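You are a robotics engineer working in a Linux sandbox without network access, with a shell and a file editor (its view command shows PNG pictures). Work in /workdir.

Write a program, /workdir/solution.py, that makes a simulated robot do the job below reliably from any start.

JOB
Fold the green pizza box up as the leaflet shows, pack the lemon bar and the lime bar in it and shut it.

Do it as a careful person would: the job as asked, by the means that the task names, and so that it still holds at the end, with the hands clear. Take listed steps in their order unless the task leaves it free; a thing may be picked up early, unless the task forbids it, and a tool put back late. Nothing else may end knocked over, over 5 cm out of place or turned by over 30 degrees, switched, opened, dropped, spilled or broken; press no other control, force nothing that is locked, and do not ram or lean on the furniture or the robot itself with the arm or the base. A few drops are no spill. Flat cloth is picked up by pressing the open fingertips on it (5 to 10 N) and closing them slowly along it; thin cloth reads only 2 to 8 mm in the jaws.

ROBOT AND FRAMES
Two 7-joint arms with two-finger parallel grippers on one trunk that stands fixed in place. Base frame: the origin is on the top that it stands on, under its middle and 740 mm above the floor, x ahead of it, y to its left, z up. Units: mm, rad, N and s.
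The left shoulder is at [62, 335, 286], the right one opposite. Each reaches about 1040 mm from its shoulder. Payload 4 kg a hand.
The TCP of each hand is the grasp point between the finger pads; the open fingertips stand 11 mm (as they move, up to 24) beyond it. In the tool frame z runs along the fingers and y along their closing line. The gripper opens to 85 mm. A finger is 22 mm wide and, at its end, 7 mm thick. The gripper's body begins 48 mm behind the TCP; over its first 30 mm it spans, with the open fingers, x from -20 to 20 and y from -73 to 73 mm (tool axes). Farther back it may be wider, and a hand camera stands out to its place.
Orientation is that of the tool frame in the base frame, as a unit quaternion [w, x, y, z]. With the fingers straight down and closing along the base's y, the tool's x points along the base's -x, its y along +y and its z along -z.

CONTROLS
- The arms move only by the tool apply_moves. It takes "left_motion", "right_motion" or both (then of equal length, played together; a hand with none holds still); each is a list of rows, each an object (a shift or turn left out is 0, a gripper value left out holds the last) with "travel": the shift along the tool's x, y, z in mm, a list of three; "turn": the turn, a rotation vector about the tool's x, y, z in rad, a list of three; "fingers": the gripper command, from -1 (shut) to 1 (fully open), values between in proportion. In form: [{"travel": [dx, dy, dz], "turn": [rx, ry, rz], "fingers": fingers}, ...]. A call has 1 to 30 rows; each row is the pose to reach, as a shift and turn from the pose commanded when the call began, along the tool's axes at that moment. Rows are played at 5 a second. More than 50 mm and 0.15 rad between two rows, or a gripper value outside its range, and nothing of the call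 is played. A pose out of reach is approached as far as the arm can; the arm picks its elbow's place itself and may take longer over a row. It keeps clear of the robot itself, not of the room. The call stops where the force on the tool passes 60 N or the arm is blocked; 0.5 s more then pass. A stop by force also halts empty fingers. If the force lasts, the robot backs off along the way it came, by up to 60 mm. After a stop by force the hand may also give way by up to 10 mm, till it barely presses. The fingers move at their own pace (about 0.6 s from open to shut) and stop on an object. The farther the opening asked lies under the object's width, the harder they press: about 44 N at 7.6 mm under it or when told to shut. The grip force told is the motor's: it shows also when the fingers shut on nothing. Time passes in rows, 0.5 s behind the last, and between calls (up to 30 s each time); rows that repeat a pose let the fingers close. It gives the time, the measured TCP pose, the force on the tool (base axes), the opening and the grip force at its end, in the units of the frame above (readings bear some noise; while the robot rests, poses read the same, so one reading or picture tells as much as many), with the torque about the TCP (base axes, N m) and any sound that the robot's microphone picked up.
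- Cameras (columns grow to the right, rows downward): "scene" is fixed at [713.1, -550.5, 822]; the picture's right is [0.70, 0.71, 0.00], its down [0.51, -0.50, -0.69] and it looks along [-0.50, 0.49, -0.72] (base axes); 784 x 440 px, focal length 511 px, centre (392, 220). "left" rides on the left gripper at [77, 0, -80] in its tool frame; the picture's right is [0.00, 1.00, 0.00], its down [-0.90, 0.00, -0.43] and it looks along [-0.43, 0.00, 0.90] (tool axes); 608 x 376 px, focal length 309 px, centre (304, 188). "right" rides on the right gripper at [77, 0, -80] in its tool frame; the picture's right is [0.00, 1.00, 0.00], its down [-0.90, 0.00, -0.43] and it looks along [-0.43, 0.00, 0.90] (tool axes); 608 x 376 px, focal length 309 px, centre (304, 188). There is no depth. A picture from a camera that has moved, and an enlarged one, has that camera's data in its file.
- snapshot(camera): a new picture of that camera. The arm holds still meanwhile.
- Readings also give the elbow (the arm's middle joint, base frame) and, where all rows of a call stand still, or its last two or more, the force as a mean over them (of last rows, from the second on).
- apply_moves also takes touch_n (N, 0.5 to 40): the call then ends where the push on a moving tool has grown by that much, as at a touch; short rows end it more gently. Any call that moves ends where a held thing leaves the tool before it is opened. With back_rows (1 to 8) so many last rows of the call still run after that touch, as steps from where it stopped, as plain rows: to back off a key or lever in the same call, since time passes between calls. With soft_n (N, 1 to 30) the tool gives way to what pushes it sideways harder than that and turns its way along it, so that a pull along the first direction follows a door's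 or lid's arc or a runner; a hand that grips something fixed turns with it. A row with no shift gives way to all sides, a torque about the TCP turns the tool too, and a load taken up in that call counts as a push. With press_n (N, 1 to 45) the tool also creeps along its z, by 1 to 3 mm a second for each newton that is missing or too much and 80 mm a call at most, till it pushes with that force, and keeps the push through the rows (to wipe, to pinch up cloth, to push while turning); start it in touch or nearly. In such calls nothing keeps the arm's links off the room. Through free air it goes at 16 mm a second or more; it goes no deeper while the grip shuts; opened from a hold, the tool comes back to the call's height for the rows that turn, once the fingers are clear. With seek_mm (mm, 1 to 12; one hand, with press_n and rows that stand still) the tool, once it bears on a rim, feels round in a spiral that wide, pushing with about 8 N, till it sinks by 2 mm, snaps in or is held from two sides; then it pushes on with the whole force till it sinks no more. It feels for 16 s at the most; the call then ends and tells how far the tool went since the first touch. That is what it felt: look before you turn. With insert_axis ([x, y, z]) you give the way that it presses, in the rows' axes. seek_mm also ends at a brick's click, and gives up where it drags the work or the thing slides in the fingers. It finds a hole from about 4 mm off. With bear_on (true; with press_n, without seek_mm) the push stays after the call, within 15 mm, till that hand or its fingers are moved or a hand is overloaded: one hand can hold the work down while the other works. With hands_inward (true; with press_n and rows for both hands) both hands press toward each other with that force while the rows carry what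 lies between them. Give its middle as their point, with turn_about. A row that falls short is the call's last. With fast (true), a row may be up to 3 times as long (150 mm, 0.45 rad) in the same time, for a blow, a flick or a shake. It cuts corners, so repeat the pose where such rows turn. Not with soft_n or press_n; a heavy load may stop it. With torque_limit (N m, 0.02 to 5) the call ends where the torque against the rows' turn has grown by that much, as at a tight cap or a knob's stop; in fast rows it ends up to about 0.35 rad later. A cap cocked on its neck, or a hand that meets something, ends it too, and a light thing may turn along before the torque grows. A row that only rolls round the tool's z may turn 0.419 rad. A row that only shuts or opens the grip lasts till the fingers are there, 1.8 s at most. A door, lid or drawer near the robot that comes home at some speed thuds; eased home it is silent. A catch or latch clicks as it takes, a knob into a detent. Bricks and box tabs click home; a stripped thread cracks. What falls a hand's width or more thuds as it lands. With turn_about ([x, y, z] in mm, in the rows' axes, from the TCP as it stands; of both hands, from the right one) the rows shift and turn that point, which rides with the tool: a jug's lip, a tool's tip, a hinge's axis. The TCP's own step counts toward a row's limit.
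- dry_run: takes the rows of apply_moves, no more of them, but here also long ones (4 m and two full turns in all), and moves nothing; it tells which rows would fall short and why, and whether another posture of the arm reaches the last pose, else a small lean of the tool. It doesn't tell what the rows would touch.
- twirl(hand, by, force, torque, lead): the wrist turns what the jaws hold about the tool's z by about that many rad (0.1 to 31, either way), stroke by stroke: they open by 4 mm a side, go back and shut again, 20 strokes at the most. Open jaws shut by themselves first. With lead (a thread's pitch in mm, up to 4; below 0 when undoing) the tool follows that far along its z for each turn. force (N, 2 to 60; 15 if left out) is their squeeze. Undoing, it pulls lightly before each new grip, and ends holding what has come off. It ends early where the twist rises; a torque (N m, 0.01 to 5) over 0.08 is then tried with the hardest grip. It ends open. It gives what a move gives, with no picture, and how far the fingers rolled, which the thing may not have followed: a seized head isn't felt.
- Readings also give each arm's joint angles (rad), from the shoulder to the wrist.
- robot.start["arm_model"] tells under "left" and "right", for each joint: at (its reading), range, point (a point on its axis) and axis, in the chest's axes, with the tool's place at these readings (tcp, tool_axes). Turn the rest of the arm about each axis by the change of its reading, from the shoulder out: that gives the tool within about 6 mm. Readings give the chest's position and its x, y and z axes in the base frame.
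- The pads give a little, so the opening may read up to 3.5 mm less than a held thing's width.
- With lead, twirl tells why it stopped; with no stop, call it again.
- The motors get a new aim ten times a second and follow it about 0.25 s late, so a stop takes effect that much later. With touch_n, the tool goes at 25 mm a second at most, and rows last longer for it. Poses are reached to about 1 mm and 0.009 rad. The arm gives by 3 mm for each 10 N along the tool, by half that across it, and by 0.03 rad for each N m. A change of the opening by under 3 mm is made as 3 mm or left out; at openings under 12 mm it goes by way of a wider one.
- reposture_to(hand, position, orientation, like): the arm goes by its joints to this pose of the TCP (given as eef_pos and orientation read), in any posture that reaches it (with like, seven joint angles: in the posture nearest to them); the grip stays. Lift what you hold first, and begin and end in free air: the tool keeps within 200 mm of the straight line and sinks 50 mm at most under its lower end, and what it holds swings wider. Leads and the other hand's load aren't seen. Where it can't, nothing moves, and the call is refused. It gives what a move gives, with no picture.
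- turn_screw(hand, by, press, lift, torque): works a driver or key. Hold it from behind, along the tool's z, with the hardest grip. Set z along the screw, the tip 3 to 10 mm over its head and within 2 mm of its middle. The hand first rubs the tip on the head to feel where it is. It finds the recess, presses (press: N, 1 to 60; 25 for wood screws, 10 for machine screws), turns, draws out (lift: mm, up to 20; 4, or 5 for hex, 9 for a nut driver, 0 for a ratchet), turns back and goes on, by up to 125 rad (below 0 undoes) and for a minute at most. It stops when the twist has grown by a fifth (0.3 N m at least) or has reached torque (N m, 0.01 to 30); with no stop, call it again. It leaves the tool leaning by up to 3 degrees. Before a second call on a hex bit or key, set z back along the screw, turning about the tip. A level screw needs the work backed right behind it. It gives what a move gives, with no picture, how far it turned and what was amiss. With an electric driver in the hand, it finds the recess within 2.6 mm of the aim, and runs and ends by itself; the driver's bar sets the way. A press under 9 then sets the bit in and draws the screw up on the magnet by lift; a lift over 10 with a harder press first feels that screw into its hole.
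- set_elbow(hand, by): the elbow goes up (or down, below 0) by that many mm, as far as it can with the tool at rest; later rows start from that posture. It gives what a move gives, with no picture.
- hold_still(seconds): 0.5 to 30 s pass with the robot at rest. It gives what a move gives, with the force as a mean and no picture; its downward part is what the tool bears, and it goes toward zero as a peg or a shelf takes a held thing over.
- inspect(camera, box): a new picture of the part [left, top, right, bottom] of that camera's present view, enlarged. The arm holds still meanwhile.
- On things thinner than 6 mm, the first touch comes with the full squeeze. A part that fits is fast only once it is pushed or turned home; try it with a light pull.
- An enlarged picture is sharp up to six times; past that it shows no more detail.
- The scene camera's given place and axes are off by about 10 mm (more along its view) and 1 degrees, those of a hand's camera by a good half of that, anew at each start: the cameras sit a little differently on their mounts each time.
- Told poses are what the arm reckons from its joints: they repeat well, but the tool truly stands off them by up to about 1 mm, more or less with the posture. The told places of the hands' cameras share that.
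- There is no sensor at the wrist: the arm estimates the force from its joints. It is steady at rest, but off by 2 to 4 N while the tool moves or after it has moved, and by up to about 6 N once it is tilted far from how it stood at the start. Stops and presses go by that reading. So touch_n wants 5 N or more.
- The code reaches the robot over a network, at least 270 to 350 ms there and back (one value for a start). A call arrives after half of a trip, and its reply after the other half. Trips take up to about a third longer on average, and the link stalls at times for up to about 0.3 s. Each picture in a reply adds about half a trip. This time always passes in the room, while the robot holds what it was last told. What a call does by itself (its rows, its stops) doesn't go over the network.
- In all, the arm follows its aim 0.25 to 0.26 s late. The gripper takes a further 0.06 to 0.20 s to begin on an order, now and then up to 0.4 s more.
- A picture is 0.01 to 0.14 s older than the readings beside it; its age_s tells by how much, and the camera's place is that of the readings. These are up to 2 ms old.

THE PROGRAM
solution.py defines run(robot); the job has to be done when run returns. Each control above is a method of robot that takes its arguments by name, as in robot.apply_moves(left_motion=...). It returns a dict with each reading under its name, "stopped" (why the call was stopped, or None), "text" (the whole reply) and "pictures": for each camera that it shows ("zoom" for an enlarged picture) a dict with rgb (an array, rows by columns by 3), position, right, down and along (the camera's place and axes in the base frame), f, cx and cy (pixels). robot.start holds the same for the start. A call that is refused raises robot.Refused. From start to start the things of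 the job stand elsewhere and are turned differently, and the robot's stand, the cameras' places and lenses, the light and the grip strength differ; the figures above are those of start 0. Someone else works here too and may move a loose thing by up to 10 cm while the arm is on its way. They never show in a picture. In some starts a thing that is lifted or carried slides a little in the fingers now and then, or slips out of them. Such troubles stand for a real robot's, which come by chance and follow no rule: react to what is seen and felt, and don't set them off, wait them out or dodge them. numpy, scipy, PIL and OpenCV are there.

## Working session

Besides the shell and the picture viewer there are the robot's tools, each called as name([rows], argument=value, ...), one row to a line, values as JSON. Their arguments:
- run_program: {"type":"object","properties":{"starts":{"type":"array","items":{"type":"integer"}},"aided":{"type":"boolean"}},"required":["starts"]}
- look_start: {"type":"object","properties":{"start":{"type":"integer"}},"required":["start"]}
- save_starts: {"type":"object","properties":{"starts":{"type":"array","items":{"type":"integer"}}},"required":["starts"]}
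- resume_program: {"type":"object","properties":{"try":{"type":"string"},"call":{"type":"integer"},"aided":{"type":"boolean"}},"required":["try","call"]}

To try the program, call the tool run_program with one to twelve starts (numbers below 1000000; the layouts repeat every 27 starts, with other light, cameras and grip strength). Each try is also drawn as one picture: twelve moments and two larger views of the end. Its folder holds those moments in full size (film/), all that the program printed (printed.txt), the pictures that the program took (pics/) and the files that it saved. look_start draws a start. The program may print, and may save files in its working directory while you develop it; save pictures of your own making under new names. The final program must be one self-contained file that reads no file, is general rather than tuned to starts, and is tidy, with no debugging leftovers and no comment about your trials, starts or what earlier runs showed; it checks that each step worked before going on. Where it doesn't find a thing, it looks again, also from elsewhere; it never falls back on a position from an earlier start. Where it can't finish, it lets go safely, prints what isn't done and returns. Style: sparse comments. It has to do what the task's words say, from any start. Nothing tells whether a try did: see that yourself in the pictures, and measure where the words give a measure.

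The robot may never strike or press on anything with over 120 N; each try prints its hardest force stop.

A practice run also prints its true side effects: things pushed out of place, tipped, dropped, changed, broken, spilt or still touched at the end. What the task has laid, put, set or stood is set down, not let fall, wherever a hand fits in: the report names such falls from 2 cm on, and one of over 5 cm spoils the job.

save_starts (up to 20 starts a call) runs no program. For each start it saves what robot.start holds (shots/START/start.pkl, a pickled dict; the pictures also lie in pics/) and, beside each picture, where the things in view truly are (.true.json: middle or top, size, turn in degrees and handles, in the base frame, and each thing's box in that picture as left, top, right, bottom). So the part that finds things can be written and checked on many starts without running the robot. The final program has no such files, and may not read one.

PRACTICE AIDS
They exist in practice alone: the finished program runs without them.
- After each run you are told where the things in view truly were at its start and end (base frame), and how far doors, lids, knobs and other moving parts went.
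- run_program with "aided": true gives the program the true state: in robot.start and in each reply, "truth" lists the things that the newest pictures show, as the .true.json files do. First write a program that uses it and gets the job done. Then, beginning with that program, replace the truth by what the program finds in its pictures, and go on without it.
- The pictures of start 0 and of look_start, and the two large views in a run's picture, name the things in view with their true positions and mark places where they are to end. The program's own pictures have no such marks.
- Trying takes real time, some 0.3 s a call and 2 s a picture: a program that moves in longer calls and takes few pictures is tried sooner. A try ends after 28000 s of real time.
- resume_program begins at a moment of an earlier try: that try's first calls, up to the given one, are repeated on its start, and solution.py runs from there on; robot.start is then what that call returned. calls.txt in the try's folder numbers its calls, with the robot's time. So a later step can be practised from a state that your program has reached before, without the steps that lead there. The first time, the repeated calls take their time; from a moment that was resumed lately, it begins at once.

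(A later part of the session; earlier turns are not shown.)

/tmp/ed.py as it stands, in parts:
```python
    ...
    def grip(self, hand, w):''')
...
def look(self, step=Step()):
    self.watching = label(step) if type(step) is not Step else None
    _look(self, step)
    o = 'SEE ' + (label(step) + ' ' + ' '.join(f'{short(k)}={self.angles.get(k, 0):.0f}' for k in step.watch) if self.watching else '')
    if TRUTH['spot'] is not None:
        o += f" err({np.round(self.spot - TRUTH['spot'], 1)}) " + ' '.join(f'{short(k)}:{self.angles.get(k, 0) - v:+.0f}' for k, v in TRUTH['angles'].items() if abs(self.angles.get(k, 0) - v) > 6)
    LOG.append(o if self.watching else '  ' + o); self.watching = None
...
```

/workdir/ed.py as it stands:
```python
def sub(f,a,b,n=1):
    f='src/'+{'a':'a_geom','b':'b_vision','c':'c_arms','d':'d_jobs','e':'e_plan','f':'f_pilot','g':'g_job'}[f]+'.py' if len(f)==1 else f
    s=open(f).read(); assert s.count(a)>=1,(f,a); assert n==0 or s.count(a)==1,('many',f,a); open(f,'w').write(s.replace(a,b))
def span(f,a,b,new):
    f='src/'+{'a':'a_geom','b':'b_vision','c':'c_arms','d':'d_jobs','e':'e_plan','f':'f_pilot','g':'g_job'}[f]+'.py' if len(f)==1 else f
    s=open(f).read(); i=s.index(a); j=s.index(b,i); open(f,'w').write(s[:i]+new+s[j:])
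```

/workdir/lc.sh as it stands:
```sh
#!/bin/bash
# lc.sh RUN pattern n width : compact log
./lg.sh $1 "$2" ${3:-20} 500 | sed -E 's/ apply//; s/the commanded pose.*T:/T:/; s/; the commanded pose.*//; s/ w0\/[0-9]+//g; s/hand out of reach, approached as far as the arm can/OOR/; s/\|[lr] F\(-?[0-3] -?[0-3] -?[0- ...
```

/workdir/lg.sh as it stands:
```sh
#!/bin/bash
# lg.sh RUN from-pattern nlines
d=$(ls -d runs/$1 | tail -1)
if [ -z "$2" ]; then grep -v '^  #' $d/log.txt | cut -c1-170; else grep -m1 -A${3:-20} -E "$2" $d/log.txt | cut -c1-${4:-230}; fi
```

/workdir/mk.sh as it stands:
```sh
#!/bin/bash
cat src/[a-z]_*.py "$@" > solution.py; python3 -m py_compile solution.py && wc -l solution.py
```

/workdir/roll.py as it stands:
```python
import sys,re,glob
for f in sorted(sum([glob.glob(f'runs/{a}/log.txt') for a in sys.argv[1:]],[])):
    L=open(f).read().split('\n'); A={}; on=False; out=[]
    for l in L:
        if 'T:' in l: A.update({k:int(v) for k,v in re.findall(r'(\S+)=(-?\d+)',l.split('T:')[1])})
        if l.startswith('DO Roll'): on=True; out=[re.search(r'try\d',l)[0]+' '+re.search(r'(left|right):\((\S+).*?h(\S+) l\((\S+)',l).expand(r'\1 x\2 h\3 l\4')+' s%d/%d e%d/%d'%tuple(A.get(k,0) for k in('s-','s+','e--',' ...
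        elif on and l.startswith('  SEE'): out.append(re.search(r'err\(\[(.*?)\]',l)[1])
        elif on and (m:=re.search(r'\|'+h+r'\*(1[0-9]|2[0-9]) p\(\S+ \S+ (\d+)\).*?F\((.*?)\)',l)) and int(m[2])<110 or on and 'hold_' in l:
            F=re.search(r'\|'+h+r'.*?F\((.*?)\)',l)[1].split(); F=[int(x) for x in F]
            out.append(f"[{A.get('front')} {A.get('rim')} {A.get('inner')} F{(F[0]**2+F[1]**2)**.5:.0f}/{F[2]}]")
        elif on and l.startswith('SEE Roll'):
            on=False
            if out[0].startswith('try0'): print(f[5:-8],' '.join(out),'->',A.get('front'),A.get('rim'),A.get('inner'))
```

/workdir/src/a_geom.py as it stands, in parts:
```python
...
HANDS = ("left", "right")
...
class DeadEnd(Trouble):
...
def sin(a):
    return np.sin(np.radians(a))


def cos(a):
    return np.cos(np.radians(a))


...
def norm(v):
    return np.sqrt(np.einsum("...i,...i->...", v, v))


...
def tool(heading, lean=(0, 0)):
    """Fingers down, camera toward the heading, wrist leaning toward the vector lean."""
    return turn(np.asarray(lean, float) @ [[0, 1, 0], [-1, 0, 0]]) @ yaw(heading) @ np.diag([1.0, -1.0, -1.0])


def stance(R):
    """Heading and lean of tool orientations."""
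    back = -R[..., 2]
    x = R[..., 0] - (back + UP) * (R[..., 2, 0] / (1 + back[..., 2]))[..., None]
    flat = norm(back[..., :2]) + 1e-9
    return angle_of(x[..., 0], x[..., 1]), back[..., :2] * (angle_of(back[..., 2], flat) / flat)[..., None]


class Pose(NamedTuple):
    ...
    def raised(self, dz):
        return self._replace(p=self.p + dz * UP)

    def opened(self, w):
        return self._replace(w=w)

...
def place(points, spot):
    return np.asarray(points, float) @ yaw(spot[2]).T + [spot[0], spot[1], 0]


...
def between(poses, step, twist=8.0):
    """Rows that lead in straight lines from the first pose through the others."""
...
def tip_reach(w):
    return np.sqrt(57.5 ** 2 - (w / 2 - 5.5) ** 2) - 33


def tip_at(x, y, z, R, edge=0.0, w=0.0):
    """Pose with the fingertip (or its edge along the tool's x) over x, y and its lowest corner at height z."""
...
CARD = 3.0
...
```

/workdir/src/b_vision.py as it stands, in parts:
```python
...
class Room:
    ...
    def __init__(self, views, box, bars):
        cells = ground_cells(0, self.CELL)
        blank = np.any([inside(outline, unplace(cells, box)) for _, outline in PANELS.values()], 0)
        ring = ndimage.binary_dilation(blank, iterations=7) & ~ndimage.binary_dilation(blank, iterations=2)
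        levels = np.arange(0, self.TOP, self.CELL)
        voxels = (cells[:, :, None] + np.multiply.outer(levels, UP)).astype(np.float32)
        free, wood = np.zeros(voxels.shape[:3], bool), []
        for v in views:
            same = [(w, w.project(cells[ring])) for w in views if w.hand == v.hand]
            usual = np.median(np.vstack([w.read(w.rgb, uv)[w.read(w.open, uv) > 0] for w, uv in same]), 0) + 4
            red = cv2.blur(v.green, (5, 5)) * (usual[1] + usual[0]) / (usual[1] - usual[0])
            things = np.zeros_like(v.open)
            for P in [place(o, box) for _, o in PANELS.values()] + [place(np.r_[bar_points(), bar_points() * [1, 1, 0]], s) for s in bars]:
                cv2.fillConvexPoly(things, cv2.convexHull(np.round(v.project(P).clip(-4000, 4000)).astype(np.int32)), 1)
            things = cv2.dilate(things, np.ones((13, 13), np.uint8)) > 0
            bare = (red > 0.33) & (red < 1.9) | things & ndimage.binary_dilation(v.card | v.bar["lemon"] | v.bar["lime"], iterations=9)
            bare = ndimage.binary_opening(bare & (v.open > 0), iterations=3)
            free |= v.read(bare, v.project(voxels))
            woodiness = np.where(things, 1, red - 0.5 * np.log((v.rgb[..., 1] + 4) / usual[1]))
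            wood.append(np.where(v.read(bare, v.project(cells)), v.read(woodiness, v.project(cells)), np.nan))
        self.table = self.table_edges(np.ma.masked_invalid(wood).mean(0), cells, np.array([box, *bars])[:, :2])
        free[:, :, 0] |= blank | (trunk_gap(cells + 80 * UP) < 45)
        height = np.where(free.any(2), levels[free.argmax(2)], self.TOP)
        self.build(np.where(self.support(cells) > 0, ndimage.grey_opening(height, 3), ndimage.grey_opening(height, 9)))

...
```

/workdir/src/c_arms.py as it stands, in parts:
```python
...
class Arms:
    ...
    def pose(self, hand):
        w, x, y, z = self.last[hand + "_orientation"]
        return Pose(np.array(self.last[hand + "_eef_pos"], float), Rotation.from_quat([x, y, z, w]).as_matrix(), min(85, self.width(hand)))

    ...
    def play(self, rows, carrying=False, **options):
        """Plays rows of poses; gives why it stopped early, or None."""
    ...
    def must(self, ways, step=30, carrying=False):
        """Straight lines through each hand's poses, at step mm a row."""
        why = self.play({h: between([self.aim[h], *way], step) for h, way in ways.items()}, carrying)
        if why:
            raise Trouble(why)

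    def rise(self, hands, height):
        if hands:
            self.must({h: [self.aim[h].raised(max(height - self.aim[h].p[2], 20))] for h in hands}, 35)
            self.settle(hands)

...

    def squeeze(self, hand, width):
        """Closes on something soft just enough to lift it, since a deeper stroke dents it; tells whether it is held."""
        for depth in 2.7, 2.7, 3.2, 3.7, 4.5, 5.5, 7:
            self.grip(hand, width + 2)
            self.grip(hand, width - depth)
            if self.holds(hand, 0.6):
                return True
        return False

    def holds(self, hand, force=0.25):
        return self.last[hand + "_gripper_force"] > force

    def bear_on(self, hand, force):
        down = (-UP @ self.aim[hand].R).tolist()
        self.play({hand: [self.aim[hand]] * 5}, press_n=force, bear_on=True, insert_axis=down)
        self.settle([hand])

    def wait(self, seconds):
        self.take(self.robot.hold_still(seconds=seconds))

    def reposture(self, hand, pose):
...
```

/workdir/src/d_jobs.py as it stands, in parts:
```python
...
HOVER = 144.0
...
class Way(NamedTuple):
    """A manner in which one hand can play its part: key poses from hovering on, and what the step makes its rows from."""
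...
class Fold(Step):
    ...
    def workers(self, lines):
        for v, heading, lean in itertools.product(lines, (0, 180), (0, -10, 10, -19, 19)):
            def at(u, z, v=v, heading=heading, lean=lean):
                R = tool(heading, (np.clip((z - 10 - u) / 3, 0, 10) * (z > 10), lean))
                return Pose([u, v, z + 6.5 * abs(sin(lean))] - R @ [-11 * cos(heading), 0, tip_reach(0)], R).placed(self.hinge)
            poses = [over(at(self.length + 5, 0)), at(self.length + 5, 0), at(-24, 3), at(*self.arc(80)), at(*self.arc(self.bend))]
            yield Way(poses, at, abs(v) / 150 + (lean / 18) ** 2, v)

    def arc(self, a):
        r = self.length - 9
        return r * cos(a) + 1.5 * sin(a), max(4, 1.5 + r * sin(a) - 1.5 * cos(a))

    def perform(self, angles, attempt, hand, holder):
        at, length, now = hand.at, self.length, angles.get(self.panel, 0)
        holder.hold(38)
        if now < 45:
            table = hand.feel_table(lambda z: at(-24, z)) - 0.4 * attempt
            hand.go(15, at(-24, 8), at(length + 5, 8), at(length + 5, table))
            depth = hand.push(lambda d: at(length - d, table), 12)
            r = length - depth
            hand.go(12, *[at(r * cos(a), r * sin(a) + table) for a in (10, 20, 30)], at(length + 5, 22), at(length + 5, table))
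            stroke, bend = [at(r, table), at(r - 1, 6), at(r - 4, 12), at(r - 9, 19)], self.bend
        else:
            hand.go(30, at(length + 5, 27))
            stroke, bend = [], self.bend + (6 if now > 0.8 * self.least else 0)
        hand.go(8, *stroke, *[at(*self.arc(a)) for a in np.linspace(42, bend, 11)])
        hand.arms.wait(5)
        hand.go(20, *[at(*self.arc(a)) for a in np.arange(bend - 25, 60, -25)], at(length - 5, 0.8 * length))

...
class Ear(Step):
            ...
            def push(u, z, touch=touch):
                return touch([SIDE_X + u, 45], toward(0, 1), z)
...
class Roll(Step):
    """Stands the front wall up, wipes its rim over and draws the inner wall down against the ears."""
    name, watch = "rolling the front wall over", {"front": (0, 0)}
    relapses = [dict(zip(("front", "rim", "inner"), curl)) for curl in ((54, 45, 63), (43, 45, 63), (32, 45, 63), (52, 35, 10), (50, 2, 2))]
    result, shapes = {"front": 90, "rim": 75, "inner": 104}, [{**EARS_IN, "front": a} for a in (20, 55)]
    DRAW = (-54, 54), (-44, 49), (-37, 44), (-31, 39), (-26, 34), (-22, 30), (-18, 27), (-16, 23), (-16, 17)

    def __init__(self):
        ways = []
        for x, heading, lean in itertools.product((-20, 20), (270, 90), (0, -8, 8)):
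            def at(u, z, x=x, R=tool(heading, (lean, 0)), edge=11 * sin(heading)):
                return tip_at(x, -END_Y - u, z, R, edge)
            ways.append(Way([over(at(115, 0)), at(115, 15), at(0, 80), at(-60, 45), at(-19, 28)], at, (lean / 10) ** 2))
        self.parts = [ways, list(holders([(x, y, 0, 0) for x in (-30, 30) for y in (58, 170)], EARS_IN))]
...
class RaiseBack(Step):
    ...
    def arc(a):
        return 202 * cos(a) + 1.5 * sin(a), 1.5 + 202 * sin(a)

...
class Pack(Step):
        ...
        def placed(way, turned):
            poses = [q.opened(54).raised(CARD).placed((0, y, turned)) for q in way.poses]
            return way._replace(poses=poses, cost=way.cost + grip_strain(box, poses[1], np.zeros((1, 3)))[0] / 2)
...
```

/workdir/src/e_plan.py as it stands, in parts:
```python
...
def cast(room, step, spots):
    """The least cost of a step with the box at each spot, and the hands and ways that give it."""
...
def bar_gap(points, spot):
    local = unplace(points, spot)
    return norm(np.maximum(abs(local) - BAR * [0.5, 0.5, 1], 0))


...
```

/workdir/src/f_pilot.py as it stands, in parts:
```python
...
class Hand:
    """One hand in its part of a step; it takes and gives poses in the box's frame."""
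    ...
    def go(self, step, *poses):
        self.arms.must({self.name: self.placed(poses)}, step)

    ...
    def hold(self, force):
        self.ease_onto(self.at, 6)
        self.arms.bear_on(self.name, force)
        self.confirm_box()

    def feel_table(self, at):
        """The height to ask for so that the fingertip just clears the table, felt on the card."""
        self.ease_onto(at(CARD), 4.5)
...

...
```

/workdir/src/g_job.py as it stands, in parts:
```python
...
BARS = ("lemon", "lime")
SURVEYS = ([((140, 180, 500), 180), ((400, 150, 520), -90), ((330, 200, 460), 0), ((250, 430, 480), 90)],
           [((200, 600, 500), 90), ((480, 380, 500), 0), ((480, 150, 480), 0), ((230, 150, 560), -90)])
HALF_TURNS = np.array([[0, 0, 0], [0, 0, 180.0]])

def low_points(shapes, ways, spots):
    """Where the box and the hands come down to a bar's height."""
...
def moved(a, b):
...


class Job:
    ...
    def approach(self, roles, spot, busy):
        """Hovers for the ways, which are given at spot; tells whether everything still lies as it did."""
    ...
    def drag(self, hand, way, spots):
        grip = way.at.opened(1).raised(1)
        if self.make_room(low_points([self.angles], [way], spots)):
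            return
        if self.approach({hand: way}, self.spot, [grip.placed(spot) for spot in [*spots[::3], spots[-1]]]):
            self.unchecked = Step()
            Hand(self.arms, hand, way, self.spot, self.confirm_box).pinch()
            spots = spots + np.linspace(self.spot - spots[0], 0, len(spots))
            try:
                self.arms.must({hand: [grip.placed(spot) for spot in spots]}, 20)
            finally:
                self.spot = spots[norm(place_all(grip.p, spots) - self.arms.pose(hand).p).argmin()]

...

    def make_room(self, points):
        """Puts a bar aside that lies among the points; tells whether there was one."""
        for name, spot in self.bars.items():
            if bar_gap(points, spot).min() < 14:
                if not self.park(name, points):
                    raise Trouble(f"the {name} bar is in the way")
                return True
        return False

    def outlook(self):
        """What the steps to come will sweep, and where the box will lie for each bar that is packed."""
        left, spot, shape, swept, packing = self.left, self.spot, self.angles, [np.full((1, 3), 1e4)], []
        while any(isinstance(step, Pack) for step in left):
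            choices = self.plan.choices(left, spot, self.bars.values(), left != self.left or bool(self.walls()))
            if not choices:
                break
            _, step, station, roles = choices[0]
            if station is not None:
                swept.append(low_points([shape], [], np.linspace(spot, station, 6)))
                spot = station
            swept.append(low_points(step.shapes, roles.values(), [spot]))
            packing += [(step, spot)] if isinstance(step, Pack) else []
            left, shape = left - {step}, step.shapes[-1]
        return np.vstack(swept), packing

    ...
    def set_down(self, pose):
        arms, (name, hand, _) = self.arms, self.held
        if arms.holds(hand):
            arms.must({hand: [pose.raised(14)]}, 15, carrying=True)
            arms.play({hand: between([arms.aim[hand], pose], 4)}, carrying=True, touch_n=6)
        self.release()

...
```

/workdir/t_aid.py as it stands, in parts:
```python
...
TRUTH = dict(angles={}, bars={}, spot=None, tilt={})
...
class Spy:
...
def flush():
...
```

```bash
cd /workdir && cp -r src src_bak2 && python3 - <<'E'
from ed import *
# grip
span('c','    def squeeze(','    def bear_on','''    def squeeze(self, hand, width):
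        """Closes on something soft just enough to lift it, since a deeper stroke dents it; tells whether it is held."""
        for depth, enough in (4.5, 1.1), (5.5, 0.7):
            self.grip(hand, width + 3)
            self.grip(hand, width - depth)
            if self.holds(hand, enough):
                return True
        return False

    def holds(self, hand, force=0.45):
        readings = []
        for _ in range(3):
            self.wait(0.5)
            readings.append(self.last[hand + "_gripper_force"])
        return np.mean(readings) > force

''')
sub('g','''        if arms.holds(hand):
            arms.must({hand: [pose.raised(14)]}, 15, carrying=True)
            arms.play({hand: between([arms.aim[hand], pose], 4)}, carrying=True, touch_n=6)
''','''        arms.must({hand: [pose.raised(16)]}, 15, carrying=True)
        arms.play({hand: between([arms.aim[hand], pose], 4)}, carrying=True, touch_n=6)
''')
# bars beside a dragged box
sub('g','''        if self.make_room(low_points([self.angles], [way], spots)):
            return
''','''        if self.make_room(low_points([self.angles], [way], spots), low_points([self.angles], [], [self.spot])):
            return
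''')
sub('g','''    def make_room(self, points):
        """Puts a bar aside that lies among the points; tells whether there was one."""
        for name, spot in self.bars.items():
            if bar_gap(points, spot).min() < 14:
''','''    def make_room(self, points, present=FAR_OFF):
        """Puts a bar aside that the points come close to, and closer than the present ones are; tells whether there was one."""
        for name, spot in self.bars.items():
            if bar_gap(points, spot).min() < np.clip(bar_gap(present, spot).min() - 3, 1, 14):
''')
sub('g','[np.full((1, 3), 1e4)], []','[FAR_OFF], []')
sub('g','HALF_TURNS = ','FAR_OFF = np.full((1, 3), 1e4)\nHALF_TURNS = ')
# survey
sub('g','((330, 200, 460), 0), ((250, 430, 480), 90)],','((330, 200, 460), 0), ((580, 190, 475), 0), ((250, 430, 480), 90)],')
sub('b','np.array([box, *bars])[:, :2])','np.array([box, *bars, *map(shoulder, HANDS)])[:, :2])')
# fold: feel on the panel itself
sub('d','at(self.length + 5, 0), at(-24, 3), at(*self.arc(80))','at(self.length + 5, 0), at(self.length - 18, 3), at(*self.arc(80))')
sub('d','yield Way(poses, at, abs(v) / 150 + (lean / 18) ** 2, v)','yield Way(poses, at, abs(v) / 150 + (lean / 18) ** 2, v, tuple(place([self.length - 8, v, 0], self.hinge)))')
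sub('d','lambda z: at(-24, z)','lambda z: at(length - 18, z)')
sub('d','hand.go(15, at(-24, 8), at','hand.go(15, at(length - 18, 8), at')
E
cat > x6.py <<'E'


def trials(self, step):
    A = self.arms; R = A.robot; done = set(); rng = np.random.default_rng(0)
    lean = lambda w: int(round(norm(stance(w.poses[1].R)[1])))
    for wl, hl in (0, 0), (0, 10), (10, 0), (0, 18), (10, 10), (19, 0), (19, 10):
        self.look()
        keep = step.parts
        step.parts = [[w for w in keep[0] if lean(w) == wl], [w for w in keep[1] if lean(w) == hl]]; step.__dict__.pop('pairs', None)
        cost, roles = cast(self.room, step, self.spot[None]); step.parts = keep; roles = roles[0]
        if not roles: print(wl, hl, 'none'); continue
        self.approach(roles, self.spot, []); out = []
        for force, dz in (10, 0), (16, 0), (10, -1), (16, -1), (22, -0.5), (13, -0.5):
            R.snapshot(camera='scene'); s0 = TRUTH['spot'].copy()
            hand, holder = [Hand(A, h, way, s0, lambda: None) for h, way in roles.items()]
            at, length = hand.at, step.length
            holder.hold(38); hz = A.pose(holder.name).p[2] - holder.at.p[2]
            table = hand.feel_table(lambda z: at(length - 18, z)) + dz
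            hand.go(15, at(length - 18, 8), at(length + 6, 8), at(length + 6, table))
            idle = hand.force(); depth = hand.push(lambda d: at(length - d, table), force + 1.5); F = (hand.force() - idle) @ (at(1, 0).p - at(0, 0).p)
            r = length - depth
            hand.go(12, *[at(r * cos(a), r * sin(a) + table) for a in (10, 20, 30)], at(length + 5, 22), at(length + 5, table))
            R.snapshot(camera=hand.name); a1 = TRUTH['angles'].get(step.panel, 0)
            hand.go(8, at(r, table), at(r - 1, 6), at(r - 4, 12), at(r - 9, 19))
            R.snapshot(camera=hand.name); R.snapshot(camera='scene'); a2 = TRUTH['angles'].get(step.panel, 0)
            out.append(f'F{F:.0f}z{table:+.1f}:{a1:.0f}/{a2:.0f} m{moved(s0, TRUTH["spot"]):.0f}')
            hand.go(15, at(length + 8, 19), at(length + 8, 30), at(length - 12, 30), at(length - 12, -2), at(length - 12, -2), at(length - 12, -2))
            A.rise(HANDS, 60)
        print(wl, hl, f'dl{abs(np.diff([w.line for w in roles.values()])[0]):.0f} hz{hz:.1f}', ' '.join(out), flush=True)
        A.rise(HANDS, HOVER)
    raise DeadEnd('end')
E
for r in 13 25 26 2 23; do echo $r $(grep -m2 -A2 'DO Fold w' runs/077_start$r/log.txt | cut -c1-110 | tr '\n' '|'); done
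```

```text
13 DO Fold w+ try0 box(284 -20 181) left:(131 191 25) h0 l(0 -10) right:(-43 218 28) h-135 l(-7 7)| #230 501s apply |l*12 p(155 -212 143) w0/20 F(2 1 -1) |r*12 p(330 -238 144) w0/20 F(0 -1 2) | ~ (285 -19 180) sh0.88 d1.6 |--|DO Fold w- try0 box(293 -19 179) right:(-131 223 24) h180 l(0 0) left:(43 212 28) h-135 l(7 -7)| #249 540s apply |l*30 p(243 -230 144) w0/20 F(2 1 1) |r*30 p(421 -243 144) w0/20 F(-1 0 2) | #250 541s apply |l*1 p(247 -230 144) w0/20 F(2 1 2) |r*1 p(421 -243 144) w0/20 F(-1 0 2) |
25 DO Fold w- try0 box(244 19 146) left:(-131 223 24) h180 l(0 0) right:(47 215 28) h90 l(18 0)| #264 604s apply |l*26 p(242 -230 362) w0/24 F(-1 -2 1) |r*26 p(82 -131 144) w0/24 F(-3 0 0) left hand out of|TROUBLE a pose was out of reach @play<must<fly<bring<approach|--|DO Fold w+ try0 box(243 19 146) left:(131 254 25) h180 l(0 10) right:(-45 210 29) h-135 l(-13 -13)| #267 610s apply |l*11 p(339 -21 400) w0/24 F(-1 -3 0) |r*11 p(-45 -116 144) w0/24 F(-1 1 -1) | #268 616s apply |l F(-1 -4 0) |r*25 p(195 -221 240) w0/24 F(-2 2 2) |
26 DO Fold w+ try0 box(257 25 181) left:(131 191 25) h0 l(0 -10) right:(-43 218 28) h-135 l(-7 7)| #216 470s apply |l F(1 -2 -1) |r*20 p(302 -192 145) w0/21 F(-1 1 1) | #217 477s apply |l*29 p(130 -170 145) w0/23 F(0 0 -1) |r F(0 0 0) |--|DO Fold w- try0 box(260 27 180) right:(-131 223 24) h180 l(0 0) left:(43 212 28) h-135 l(7 -7)| #236 515s apply |l*30 p(214 -185 143) w0/23 F(1 -1 0) |r*30 p(391 -195 144) w0/21 F(-3 -1 0) | #237 516s apply |l*1 p(217 -185 144) w0/22 F(1 -2 -2) |r*1 p(391 -195 144) w0/20 F(-3 -1 0) |
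2 DO Fold w- try0 box(163 1 12) right:(-131 191 25) h180 l(0 -10) left:(45 165 28) h45 l(13 -13)| #206 478s apply |l F(-1 -1 1) |r*26 p(-5 160 142) w0/33 F(1 0 -1) | #207 480s apply |l*11 p(176 173 144) w0/33 F(-1 0 2) |r F(1 0 -1) |--|DO Fold w+ try0 box(165 0 11) left:(131 187 25) h180 l(0 -19) right:(-47 215 29) h180 l(-18 0)| #226 518s apply |l*30 p(252 207 143) w0/33 F(-3 1 2) |r*30 p(75 202 144) w0/33 F(0 1 0) | #227 520s apply |l*2 p(256 209 144) w0/33 F(-2 -1 2) |r*2 p(75 202 144) w0/32 F(0 1 0) |
23 DO Fold w+ try0 box(258 84 2) left:(131 258 25) h0 l(0 19) right:(-37 212 29) h135 l(7 -7)| #224 512s apply |l*14 p(468 359 400) w0/25 F(0 0 2) |r F(0 -1 -2) | #225 518s apply |l*25 p(381 346 144) w0/25 F(1 0 0) |r*25 p(214 295 143) w0/25 F(1 0 0) |--|DO Fold w- try0 box(255 44 1) right:(-131 191 25) h180 l(0 -10) left:(43 218 28) h135 l(7 7)| #257 584s apply |l*30 p(255 29 314) w0/22 F(1 -1 0) |r F(1 0 -1) | #258 586s apply |l*3 p(252 36 330) w0/23 F(2 0 0) |r F(1 0 -1) |
```

```bash
cd /workdir && python3 - <<'E'
from ed import *
sub('d','(-54, 54), (-44, 49), (-37, 44), (-31, 39), (-26, 34), (-22, 30), (-18, 27), (-16, 23), (-16, 17)','(-54, 54), (-44, 49), (-38, 43), (-34, 36), (-31, 28), (-29, 24), (-24, 28), (-19, 32), (-17, 33), (-16, 27), (-16, 17)')
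E
python3 rs.py '077_start13:229:Foldw+:trials(self,step)' '077_start26:215:Foldw+:trials(self,step)' '077_start2:205:Foldw-:trials(self,step)' '077_start22:227:Roll:self.left=frozenset(steps[k:k+2])' && ./mk.sh t_aid.py x6.py t_res.py; grep -n -B2 -A3 'DO Roll try0' runs/077_start22/log.txt | cut -c1-120
```

```text
077_start13 495.9 229 [284. -20. 181.] {'front': 89, 'rim': 75, 'inner': 104}
077_start26 463.3 215 [257.  25. 181.] {'front': 92, 'rim': 75, 'inner': 104}
077_start2 469.7 205 [163.   1.  12.] {'front': 89, 'rim': 75, 'inner': 104}
077_start22 503.1 226 [296. -62. 164.] {'front': 19}
2129 solution.py
218-  ~ (296 -62 164) sh0.94 d1.4 front=19±1
219-SEE LiftFront front=19 err([ 1.3 -1.1  0.2]) 
220:DO Roll try0 box(296 -62 164) left:(-20 -208 39) h-90 l(0 0) right:(-34 170 28) h90 l(-10 0)
221-  #224 501s apply |l*12 p(372 133 144) w0/25 F(0 0 -1) |r*12 p(283 -235 145) w0/18 F(-1 0 0) 
222-  ~ (295 -62 164) sh0.88 d1.5 
223-  SEE  err([ 0.1 -1.2 -0.1]) 
```

resume_program(try="077_start13", call=229, aided=true)

```text
start 13: the program ran to its end; ended at 640 s after 81 calls; force stops 0; side effects: none; picture: runs/080_start13/film.png
truly, at the start (base frame, mm): green pizza box middle [237.0, -127.0, 2.0], turned -176.0 degrees; lemon bar middle [230.0, 144.0, 10.0], turned 155.0 degrees; green pizza box inside top [237.0, -129.0, 3.0], turned -176.0 degrees; lime bar middle [69.0, 211.0, 10.0], turned 21.0 degrees; green pizza box left side middle [339.0, -120.0, 2.0], turned to -0.0 degrees (shut 90.0, open 0.0); green pizza box left front ear middle [332.0, -13.0, 2.0], turned to -0.0 degrees (shut 90.0, open 0.0); green pizza box front wall middle [230.0, -20.0, 2.0], turned to -0.0 degrees (shut 90.0, open 0.0); green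 pizza box left back ear middle [346.0, -227.0, 2.0], turned to 0.0 degrees (shut 90.0, open 0.0); green pizza box wall top middle [228.0, 9.0, 2.0], turned to -0.0 degrees (shut 90.0, open 0.0); green pizza box inner wall middle [226.0, 37.0, 2.0], turned to 0.0 degrees (shut 90.0, open 0.0); green pizza box back wall middle [244.0, -234.0, 2.0], turned to -0.0 degrees (shut 90.0, open 0.0); green pizza box right side middle [135.0, -134.0, 2.0], turned to -0.0 degrees (shut 90.0, open 0.0); green pizza box right front ear middle [128.0, -26.0, 2.0], turned to -0.0 degrees (shut 90.0, open 0.0); green pizza box left lid wing middle [343.0, -333.0, 2.0], turned to 0.0 degrees (shut 90.0, open 0.0); green pizza box right back ear middle [142.0, -240.0, 2.0], turned to 0.0 degrees (shut 90.0, open 0.0); green pizza box lid middle [251.0, -336.0, 2.0], turned to 0.0 degrees (shut 90.0, open 0.0)
truly, at the end (base frame, mm): green pizza box middle [643.0, -25.0, -688.0], turned -127.0 degrees; green pizza box inside top [641.0, -24.0, -689.0], turned -127.0 degrees; lime bar middle [69.0, 211.0, 10.0], turned 21.0 degrees; leaflet middle [-184.0, -309.0, 133.0], turned 83.0 degrees
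truly, parts that move: green pizza box left side turns from 90 (shut) to 0 (open) degrees: -0 at the start, -0 to 158.4 on the way, 90 at the end; green pizza box left front ear turns from 90 (shut) to 0 (open) degrees: -0 at the start, -70.3 to 156.5 on the way, 89.6 at the end; green pizza box front wall turns from 90 (shut) to 0 (open) degrees: -0 at the start, -0.1 to 90.5 on the way, 89.5 at the end; green pizza box left back ear turns from 90 (shut) to 0 (open) degrees: 0 at the start, -70.3 to 157 on the way, 89.6 at the end; green pizza box wall top turns from 90 (shut) to 0 (open) degrees: -0 at the start, -0.1 to 80.5 on the way, 80.5 at the end; green pizza box inner wall turns from 90 (shut) to 0 (open) degrees: 0 at the start, 0 to 104.6 on the way, 98.6 at the end; green pizza box back wall turns from 90 (shut) to 0 (open) degrees: -0 at the start, -5 to 0.5 on the way, -1.9 at the end; green pizza box right side turns from 90 (shut) to 0 (open) degrees: -0 at the start, -0 to 155.9 on the way, 90.6 at the end
Stopped: a pose was out of reach
Not done: folding up a wing, folding up a flap, raising the back wall, packing the bars, bringing the lid down, shutting the lid
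```

resume_program(try="077_start2", call=205, aided=true)

```text
start 2: the program ran to its end; ended at 1138 s after 466 calls; force stops 0; side effects: none; picture: runs/081_start2/film.png
truly, at the start (base frame, mm): green pizza box middle [166.0, 53.0, 2.0], turned -17.0 degrees; lemon bar middle [26.0, -195.0, 10.0], turned 34.0 degrees; green pizza box inside top [166.0, 55.0, 3.0], turned -17.0 degrees; lime bar middle [173.0, -292.0, 10.0], turned -170.0 degrees; leaflet middle [440.0, 133.0, 133.0], turned -93.0 degrees; loaf tin middle [495.0, -280.0, 35.0], turned -84.0 degrees; green pizza box right side middle [264.0, 24.0, 2.0], turned to -0.0 degrees (shut 90.0, open 0.0); green pizza box right back ear middle [294.0, 126.0, 2.0], turned to 0.0 degrees (shut 90.0, open 0.0); green pizza box right front ear middle [233.0, -79.0, 2.0], turned to -0.0 degrees (shut 90.0, open 0.0)
truly, at the end (base frame, mm): green pizza box middle [190.0, 12.0, 2.0], turned 5.0 degrees; lemon bar middle [-15.0, -135.0, 10.0], turned 33.0 degrees; green pizza box inside top [190.0, 14.0, 3.0], turned 5.0 degrees; lime bar middle [173.0, -292.0, 10.0], turned -170.0 degrees; green pizza box left lid wing middle [80.0, 216.0, 6.0], turned to 12.8 degrees (shut 90.0, open 0.0); green pizza box right back ear middle [230.0, 94.0, 27.0], turned to 91.8 degrees (shut 90.0, open 0.0); green pizza box lid middle [171.0, 221.0, 2.0], turned to 0.1 degrees (shut 90.0, open 0.0); green pizza box right lid wing middle [262.0, 232.0, 2.0], turned to 0.9 degrees (shut 90.0, open 0.0); green pizza box back wall middle [180.0, 119.0, 2.0], turned to -0.2 degrees (shut 90.0, open 0.0); green pizza box left back ear middle [135.0, 88.0, 27.0], turned to 85.5 degrees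 (shut 90.0, open 0.0); green pizza box lid flap middle [162.0, 318.0, 2.0], turned to 0.2 degrees (shut 90.0, open 0.0); green pizza box left side middle [114.0, 5.0, 27.0], turned to 90.3 degrees (shut 90.0, open 0.0); leaflet middle [440.0, 133.0, 133.0], turned -93.0 degrees; green pizza box wall top middle [197.0, -66.0, 53.0], turned to 80.4 degrees (shut 90.0, open 0.0); green pizza box inner wall middle [197.0, -62.0, 28.0], turned to 98.7 degrees (shut 90.0, open 0.0)
truly, parts that move: green pizza box right side turns from 90 (shut) to 0 (open) degrees: -0 at the start, -0 to 158.1 on the way, 91.1 at the end; green pizza box right back ear turns from 90 (shut) to 0 (open) degrees: 0 at the start, -69.4 to 161.1 on the way, 91.8 at the end; green pizza box right front ear turns from 90 (shut) to 0 (open) degrees: -0 at the start, -66.5 to 156.8 on the way, 89.6 at the end; green pizza box back wall turns from 90 (shut) to 0 (open) degrees: -0 at the start, -5.1 to 0.3 on the way, -0.2 at the end; green pizza box left back ear turns from 90 (shut) to 0 (open) degrees: 0 at the start, -65.6 to 150.1 on the way, 85.5 at the end; green pizza box lid turns from 90 (shut) to 0 (open) degrees: 0 at the start, -0.3 to 3.9 on the way, 0.1 at the end; green pizza box left lid wing turns from 90 (shut) to 0 (open) degrees: 0 at the start, -0.1 to 68.1 on the way, 12.8 at the end; green pizza box left side turns from 90 (shut) to 0 (open) degrees: -0 at the start, -0 to 157 on the way, 90.3 at the end
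0 0 none
0 10 dl25 hz-1.4 F10z+0.4:4/32 m2 F15z+0.4:9/40 m1 F10z-0.7:12/44 m1 F16z-1.0:13/46 m0 F17z+0.1:14/64 m2 F12z-0.2:19/53 m0
10 0 none
0 18 dl20 hz-1.3 F10z+0.2:19/48 m0 F16z+0.5:19/58 m0 F11z-0.7:19/50 m0 F17z-0.7:19/55 m0 F21z-0.2:19/65 m1 F13z-0.1:20/52 m0
10 10 dl25 hz-1.5 F11z-0.6:20/50 m0 F16z-0.5:19/56 m2 F9z-1.4:20/51 m0 F18z-1.5:19/54 m0 F15z-0.9:20/68 m2 F13z-1.0:21/54 m0
19 0 dl25 hz-0.9 F17z-1.6:21/48 m4 F15z-1.6:20/53 m9 F10z-2.6:20/47 m3 F15z-2.3:20/51 m6 F21z-2.1:20/52 m7 F13z-2.0:20/49 m4
19 10 dl25 hz-1.5 F11z-1.0:19/51 m0 F16z-0.7:20/59 m3 F10z-1.8:21/52 m1 F17z-1.8:20/56 m3 F19z-1.3:21/68 m2 F14z-1.2:21/54 m1
Stopped: end
Not done: folding up a wing, folding up a flap, raising the back wall, packing the bars, bringing the lid down, shutting the lid
```

resume_program(try="077_start22", call=227, aided=true)

```text
start 22: the program ran to its end; ended at 752 s after 101 calls; force stops 0; side effects: none; picture: runs/082_start22/film.png
truly, at the start (base frame, mm): green pizza box middle [215.0, -148.0, 2.0], turned -174.0 degrees; lemon bar middle [206.0, 187.0, 10.0], turned -61.0 degrees; green pizza box inside top [215.0, -150.0, 3.0], turned -174.0 degrees; lime bar middle [199.0, 90.0, 10.0], turned 93.0 degrees; green pizza box left lid wing middle [329.0, -349.0, 2.0], turned to 0.0 degrees (shut 90.0, open 0.0); green pizza box left back ear middle [328.0, -243.0, 2.0], turned to 0.0 degrees (shut 90.0, open 0.0); green pizza box left side middle [316.0, -137.0, 2.0], turned to -0.0 degrees (shut 90.0, open 0.0); green pizza box lid middle [238.0, -356.0, 2.0], turned to 0.0 degrees (shut 90.0, open 0.0); green pizza box back wall middle [227.0, -255.0, 2.0], turned to -0.0 degrees (shut 90.0, open 0.0); green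 pizza box lid flap middle [248.0, -453.0, 2.0], turned to 0.0 degrees (shut 90.0, open 0.0); green pizza box left front ear middle [304.0, -30.0, 2.0], turned to -0.0 degrees (shut 90.0, open 0.0); green pizza box inner wall middle [197.0, 15.0, 2.0], turned to -0.0 degrees (shut 90.0, open 0.0); green pizza box right lid wing middle [147.0, -370.0, 2.0], turned to 0.0 degrees (shut 90.0, open 0.0); green pizza box wall top middle [200.0, -13.0, 2.0], turned to -0.0 degrees (shut 90.0, open 0.0); green pizza box front wall middle [203.0, -42.0, 2.0], turned to -0.0 degrees (shut 90.0, open 0.0); green pizza box right back ear middle [125.0, -266.0, 2.0], turned to 0.0 degrees (shut 90.0, open 0.0)
truly, at the end (base frame, mm): green pizza box middle [284.0, -65.0, 2.0], turned 168.0 degrees; lemon bar middle [206.0, 187.0, 10.0], turned -61.0 degrees; green pizza box inside top [283.0, -67.0, 3.0], turned 168.0 degrees; lime bar middle [99.0, 141.0, 10.0], turned -150.0 degrees; green pizza box left front ear middle [350.0, 8.0, 29.0], turned to 75.3 degrees (shut 90.0, open 0.0); green pizza box left side middle [360.0, -81.0, 27.0], turned to 86.9 degrees (shut 90.0, open 0.0); green pizza box left back ear middle [316.0, -152.0, 29.0], turned to 90.6 degrees (shut 90.0, open 0.0); green pizza box right front ear middle [253.0, 22.0, 29.0], turned to 88.5 degrees (shut 90.0, open 0.0); green pizza box lid middle [240.0, -270.0, 2.0], turned to 0.3 degrees (shut 90.0, open 0.0); green pizza box inner wall middle [313.0, 72.0, 48.0], turned to 35.1 degrees (shut 90.0, open 0.0); green pizza box back wall middle [261.0, -170.0, 2.0], turned to -0.3 degrees (shut 90.0, open 0.0); green pizza box left lid wing middle [329.0, -292.0, 2.0], turned to 0.7 degrees (shut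 90.0, open 0.0); green pizza box front wall middle [306.0, 38.0, 11.0], turned to 20.7 degrees (shut 90.0, open 0.0); green pizza box right side middle [207.0, -49.0, 27.0], turned to 86.6 degrees (shut 90.0, open 0.0); green pizza box wall top middle [311.0, 64.0, 22.0], turned to 20.3 degrees (shut 90.0, open 0.0); green pizza box right back ear middle [219.0, -133.0, 29.0], turned to 85.9 degrees (shut 90.0, open 0.0)
truly, parts that move: green pizza box left lid wing turns from 90 (shut) to 0 (open) degrees: 0 at the start, 0 to 0.7 on the way, 0.7 at the end; green pizza box left back ear turns from 90 (shut) to 0 (open) degrees: 0 at the start, -69.6 to 158.9 on the way, 90.6 at the end; green pizza box left side turns from 90 (shut) to 0 (open) degrees: -0 at the start, -0 to 158.2 on the way, 86.9 at the end; green pizza box lid turns from 90 (shut) to 0 (open) degrees: 0 at the start, -0.5 to 2.6 on the way, 0.3 at the end; green pizza box back wall turns from 90 (shut) to 0 (open) degrees: -0 at the start, -3.3 to 0.5 on the way, -0.3 at the end; green pizza box lid flap turns from 90 (shut) to 0 (open) degrees: 0 at the start, 0 to 0.2 on the way, 0.2 at the end; green pizza box left front ear turns from 90 (shut) to 0 (open) degrees: -0 at the start, -69.7 to 158.6 on the way, 75.3 at the end; green pizza box inner wall turns from 90 (shut) to 0 (open) degrees: -0 at the start, -0 to 104.9 on the way, 35.1 at the end
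Stopped: rolling the front wall over does not work
Not done: rolling the front wall over, locking the front wall
```

```bash
cd /workdir && grep -v '^  ~' runs/080_start13/log.txt | sed -E 's/ apply//; s/ w0\/[0-9]+//g; s/hand out of reach.*//' | cut -c1-130 | head -42
```

```text
  SEE  err([-2.1 -0.2  0.6]) 
  #3 533s |l*24 p(154 -216 143) F(1 0 0) |r*24 p(328 -280 144) F(-1 0 3) 
  SEE  err([-0.3  0.3  0.4]) 
  #7 538s |l F(0 0 0) |r*7 p(326 -280 27) F(-1 -4 21) 
  #8 540s |l F(0 0 0) |r*5 p(326 -280 26) F(-2 -4 36) 
  #9 542s |l*6 p(178 -215 27) F(-1 4 9) |r F(-2 -4 36) 
  #10 543s |l*4 p(154 -215 25) F(2 1 1) |r F(-2 -4 36) 
  #11 544s |l*2 p(161 -215 25) F(-5 1 3) |r F(-2 -4 36) 
  #12 545s |l*1 p(162 -215 25) F(-8 1 3) |r F(-2 -4 36) 
  #13 548s |l*7 p(155 -214 25) F(1 2 0) |r F(-2 -4 38)  T: box(293 -19 179)
  #15 550s |l*6 p(180 -215 44) F(1 2 0) |r F(-1 -4 37)  T: box(300 -18 178)
  #18 554s |l*10 p(172 -215 27) F(0 3 8) |r F(-1 -4 37) 
  #19 555s |l*2 p(172 -214 60) F(1 1 0) |r*2 p(326 -280 48) F(0 -2 1) 
  #21 557s |l F(2 1 0) |r*4 p(331 -279 27) F(-3 -2 16) 
  #22 559s |l F(1 1 1) |r*5 p(331 -279 26) F(-5 -3 39) 
  #23 560s |l*4 p(185 -210 27) F(0 4 8) |r F(-5 -3 38) 
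  #24 562s |l*4 p(161 -208 24) F(1 0 0) |r F(-5 -3 39) 
  #25 563s |l*2 p(167 -209 24) F(-5 1 0) |r F(-5 -3 38) 
  #26 564s |l*1 p(168 -208 24) F(-11 4 2) |r F(-4 -3 38)  T: box(302 -18 178)
  #27 565s |l*1 p(171 -208 24) F(-13 5 2) |r F(-2 -3 38)  T: box(305 -18 177)
  #28 568s |l*8 p(162 -209 24) F(0 2 0) |r F(0 -3 36)  T: box(311 -18 176)
  #30 570s |l*7 p(180 -206 40) F(-16 9 1) |r F(2 -4 36)  T: w+=19 box(322 -18 174)
  #31 0s snaps T: w+=21
  #33 574s |l*11 p(179 -210 27) F(-1 4 9) |r F(2 -5 38)  T: w+=-0
  #34 576s |l*2 p(179 -210 60) F(2 1 1) |r*2 p(330 -279 46) F(-2 -1 0)  T: w+=5
  #36 578s |l F(2 1 0) |r*4 p(336 -281 27) F(-1 -1 14) 
  #37 580s |l F(2 1 1) |r*5 p(336 -281 26) F(-4 -2 38)  T: box(321 -18 174)
  #38 581s |l*4 p(195 -200 27) F(-1 3 8) |r F(-3 -2 38)  T: w+=-0 box(321 -17 174)
  #39 583s |l*4 p(171 -198 24) F(1 2 1) |r F(-4 -2 38)  T: w+=4
  #40 584s |l*2 p(177 -198 24) F(-7 4 3) |r F(-3 -2 38) 
  #41 585s |l*1 p(177 -198 24) F(-10 5 4) |r F(-3 -2 37)  T: box(322 -17 174)
  #42 587s |l*7 p(172 -198 24) F(0 0 2) |r F(-3 -2 38)  T: w+=6 box(326 -17 174)
  #44 590s |l*6 p(185 -197 41) F(-11 7 0) |r F(-2 -2 38)  T: w+=25 box(331 -17 173)
  #47 593s |l*10 p(189 -200 27) F(0 4 9) |r F(-2 -2 38)  T: w+=-0
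  #48 594s |l*2 p(189 -200 61) F(1 2 1) |r*2 p(335 -281 46) F(-1 0 0)  T: w+=6 box(331 -17 172)
  #50 597s |l F(1 2 0) |r*4 p(335 -280 27) F(-3 -1 16) 
  #51 598s |l F(1 2 0) |r*5 p(335 -280 26) F(-6 -2 37) 
  #52 600s |l*4 p(197 -195 27) F(0 4 10) |r F(-6 -2 37)  T: w+=-0
  #53 602s |l*4 p(173 -192 24) F(1 1 4) |r F(-5 -2 37)  T: w+=5
  #54 603s |l*2 p(181 -193 24) F(-4 3 5) |r F(-5 -2 37) 
  #55 604s |l*1 p(181 -193 24) F(-11 6 7) |r F(-5 -2 37) 
  #56 605s |l*1 p(182 -193 24) F(-14 8 7) |r F(-5 -2 37)  T: box(332 -17 172)
```

```bash
cd /workdir && ./lc.sh 082_start22 'DO Roll try0' 18 150
```

```text
DO Roll try0 box(295 -62 164) left:(-20 -208 39) h-90 l(0 0) right:(-34 170 28) h90 l(-10 0)
  #3 536s |l*1 p(372 131 144) F(0 2 0) |r*1 p(282 -235 143) F(-1 -1 0) 
  ~ (295 -62 164) sh0.89 d1.5 
  #dry every row is in reach
  #7 541s |r*7 p(281 -235 26) F(-2 0 14)  T: s-=90
  #8 542s |r*5 p(281 -235 26) F(-2 -1 33) 
  #11 545s |l*4 p(372 131 39) F(0 1 -1) |r F(-2 -1 33) 
  #12 549s |l*16 p(340 22 104) F(-1 3 0) |r F(-2 -1 33)  T: inner=5 rim=6 front=88
  #13 553s |l*15 p(325 -33 88) F(1 4 0) |r F(-3 -1 33)  T: inner=9 rim=71 front=90 s+=90
  #14 559s |l*27 p(334 -5 48) F(-5 -13 11) |r F(-2 6 34)  T: inner=104 rim=70 lid=3 back=-3 front=90 e--=90 e+-=90 box(296 -58 164)
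  #15 563s hold_ |l F(-5 -13 10) |r F(-2 6 33) 
  #16 565s |l*7 p(324 -36 70) F(0 2 -2) |r F(-1 6 34)  T: inner=61 rim=46 lid=1 back=-1 front=51
  #17 567s |l*4 p(324 -36 144) F(0 1 -2) |r*4 p(281 -235 133) F(0 -1 -2)  T: box(296 -60 164)
  ~ (297 -61 164) sh0.89 d1.4 front=51±1
SEE Roll front=51 err([ 1.  -1.  -0.3]) 
DRAG left (-76 0 43) h-90 l(0 0) (297 -61 164)->(285 -66 168) n3
  #20 573s |l*8 p(370 -83 144) w30/0 F(0 1 -1) |r*8 p(483 -245 329) F(-2 0 0) 
```

```bash
cd /workdir && python3 roll.py '069*' '077*' '082*' | cut -c1-230; grep ROOM runs/077_start13/log.txt
```

```text
069_start0 try0 left x-20 h90 l0 s92/90 e91/91  1.2 -1.   0.5 [87 6 4 F1/2] [90 71 11 F2/2] [90 75 105 F14/7] [90 78 102 F14/7] -> 90 78 100
069_start17 try0 left x20 h-90 l0 s78/92 e89/91 -0.9  0.7  0.5 -> 21 1 1
069_start2 try0 left x20 h-90 l0 s92/90 e88/91 0.2 0.4 0.4 -> 19 0 1
069_start21 try0 left x-23 h-90 l-8 s90/89 e91/90 -0.4  0.1  0.6 [86 6 5 F2/0] [90 68 10 F1/1] [90 68 111 F15/6] [90 72 108 F15/3] -> 90 72 106
069_start23 try0 right x-20 h90 l0 s92/91 e89/90 -1.1  1.3  0.  [88 6 5 F2/0] [90 71 9 F1/1] [90 71 107 F11/6] [90 71 107 F11/7] -> 51 47 62
069_start8 try0 left x-20 h90 l0 s92/89 e91/88 -0.6 -0.4 -0.1 [86 6 5 F2/1] [90 70 10 F1/1] [90 65 114 F13/4] [90 69 111 F13/3] -> 90 69 109
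069_start9 try0 left x-20 h90 l0 s92/91 e90/89 -0.4  0.  -0.3 [87 6 5 F2/1] [90 71 9 F2/3] [90 72 108 F13/6] [90 76 104 F12/6] -> 90 78 102
077_start12 try0 left x-20 h90 l0 s92/90 e91/92 -1.2  1.3  0.2 [86 6 5 F2/1] [90 68 10 F1/2] [90 72 108 F19/10] [90 77 104 F18/10] -> 90 77 102
077_start13 try0 left x-20 h90 l0 s90/91 e90/90 -0.7 -0.3 -0.4 [87 6 5 F3/1] [90 70 9 F2/3] [90 76 105 F17/10] [90 79 101 F16/9] -> 90 79 100
077_start17 try0 right x-20 h90 l0 s90/90 e92/89 -0.8 -0.2 -0.1 [86 6 5 F1/2] [90 70 10 F0/4] [90 75 105 F16/11] [90 78 102 F16/10] -> 90 78 100
077_start2 try0 left x20 h-90 l0 s92/92 e88/89  0.2  0.6 -0.3 [86 6 5 F1/2] [90 69 10 F2/4] [90 69 109 F25/16] [90 77 104 F23/12] -> 90 77 102
077_start22 try0 left x-20 h-90 l0 s90/90 e91/91  0.1 -1.2 -0.1 [88 6 5 F3/1] [90 72 9 F1/1] [89 72 99 F21/16] [89 72 100 F20/15] -> 51 47 58
077_start23 try0 right x-20 h90 l0 s91/92 e90/89 -1.3  0.6 -0.5 [87 6 5 F2/0] [90 70 10 F3/1] [90 79 102 F15/9] [90 80 100 F15/9] -> 90 80 99
077_start25 try0 left x-20 h90 l0 s90/90 e90/90  0.7 -0.2  0.1 [86 6 5 F2/0] [90 70 9 F1/3] [90 77 103 F21/9] [90 80 100 F19/9] -> 90 80 99
077_start26 try0 left x-23 h90 l-8 s90/92 e88/90  0.2  0.3 -0.  [87 6 5 F2/-1] [90 70 9 F1/2] [90 78 102 F20/10] [90 80 100 F19/10] -> 90 80 99
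077_start7 try0 left x-23 h90 l-8 s90/89 e88/88 -0.7 -0.3  0.3 [87 6 5 F2/2] [90 70 9 F1/2] [90 83 97 F18/11] [90 83 97 F17/10] -> 90 83 97
082_start22 try0 left x-20 h-90 l0 s0/0 e0/0  0.2 -1.2 -0.  [88 6 5 F3/0] [90 71 9 F4/0] [90 70 104 F14/11] [90 70 104 F14/10] -> 51 46 61
ROOM box(237 -127 184) lemon(227 144 66) lime(68 211 -70) table(-176 -728 360 376)
```

```bash
cd /workdir && cat > x7.py <<'E'


def run(robot):
    R = Spy(robot); A = Arms(R)
    for h in HANDS: A.aim[h] = A.aim[h].opened(0)
    def spot():
        R.snapshot(camera='right'); return TRUTH['spot'].copy()
    R.snapshot(camera='scene'); s = spot()
    push = lambda d, z, s: tip_at(0, -188 + d, z, tool(270), 0).placed(s)._replace() if 0 else Pose(np.array([0, -188 + d - 11, z + tip_reach(0)]), tool(270), 0).placed(s)
    def hold(lean, w, s):
        best = max(range(0, 360, 90), key=lambda hd: 0 if hd != 90 else 1)
        return tip_at(0, 0, CARD, tool(best, lean), w=w).placed(s)
    A.must({h: [A.aim[h].raised(max(1, 300 - A.aim[h].p[2]))] for h in HANDS})
    A.reposture('left', push(-6, 200, s)); A.reposture('right', hold((0, 0), 0, s).raised(200))
    A.must({'right': [hold((0, 0), 0, s).raised(60)], 'left': [push(-6, 60, s)]})
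    out = []
    C = [((0, 0), 0, 38), ((10, 0), 0, 38), ((0, 10), 0, 38), ((-18, 0), 0, 38), ((0, 18), 0, 38), ((0, 0), 0, 25), ((10, 0), 0, 25), ((0, 10), 0, 25), ((0, 18), 0, 25),
         ((0, 0), 30, 38), ((0, 10), 30, 38), ((0, 18), 30, 38), ((5, 0), 0, 38), ((0, 5), 0, 38), ((0, 0), 0, 45), ((0, 10), 0, 45), ((-10, 0), 0, 38), ((0, -10), 0, 38)]
    for lean, w, force in C:
        s = spot(); q = hold(lean, w, s)
        A.must({'right': [q.raised(30)]}); A.grip('right', w)
        H = Hand(A, 'right', Way([], q, 0), np.zeros(3), lambda: None); H.hold(force); hz = A.pose('right').p[2] - q.p[2]; s1 = spot()
        W = Hand(A, 'left', Way([], None, 0), np.zeros(3), None); at = lambda d, z: push(d, z, s1)
        table = W.feel_table(lambda z: at(35, z))
        W.go(15, at(35, 8), at(-5, 8), at(-5, table)); idle = W.force(); f0 = A.force('right')
        d = W.push(lambda d: at(d, table), 14); F = norm((W.force() - idle)[:2]); s2 = spot(); A.wait(3); F2 = norm((W.force() - idle)[:2]); Fh = norm((A.force('right') - f0)[:2]); s3 = spot()
        W.go(15, at(-8, table), at(-8, 30)); A.must({'right': [q.raised(30)]})
        out.append(f'{lean}w{w}N{force}: hz{hz:.1f} m{moved(s, s1):.0f} d{d:.0f} F{F:.0f}>{F2:.0f} h{Fh:.0f} s{norm((s2-s1)[:2]):.1f}>{norm((s3-s1)[:2]):.1f}'.replace(', ', ','))
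        print(out[-1], flush=True)
    flush()
E
./mk.sh t_aid.py x7.py
```

```text
2114 solution.py
```

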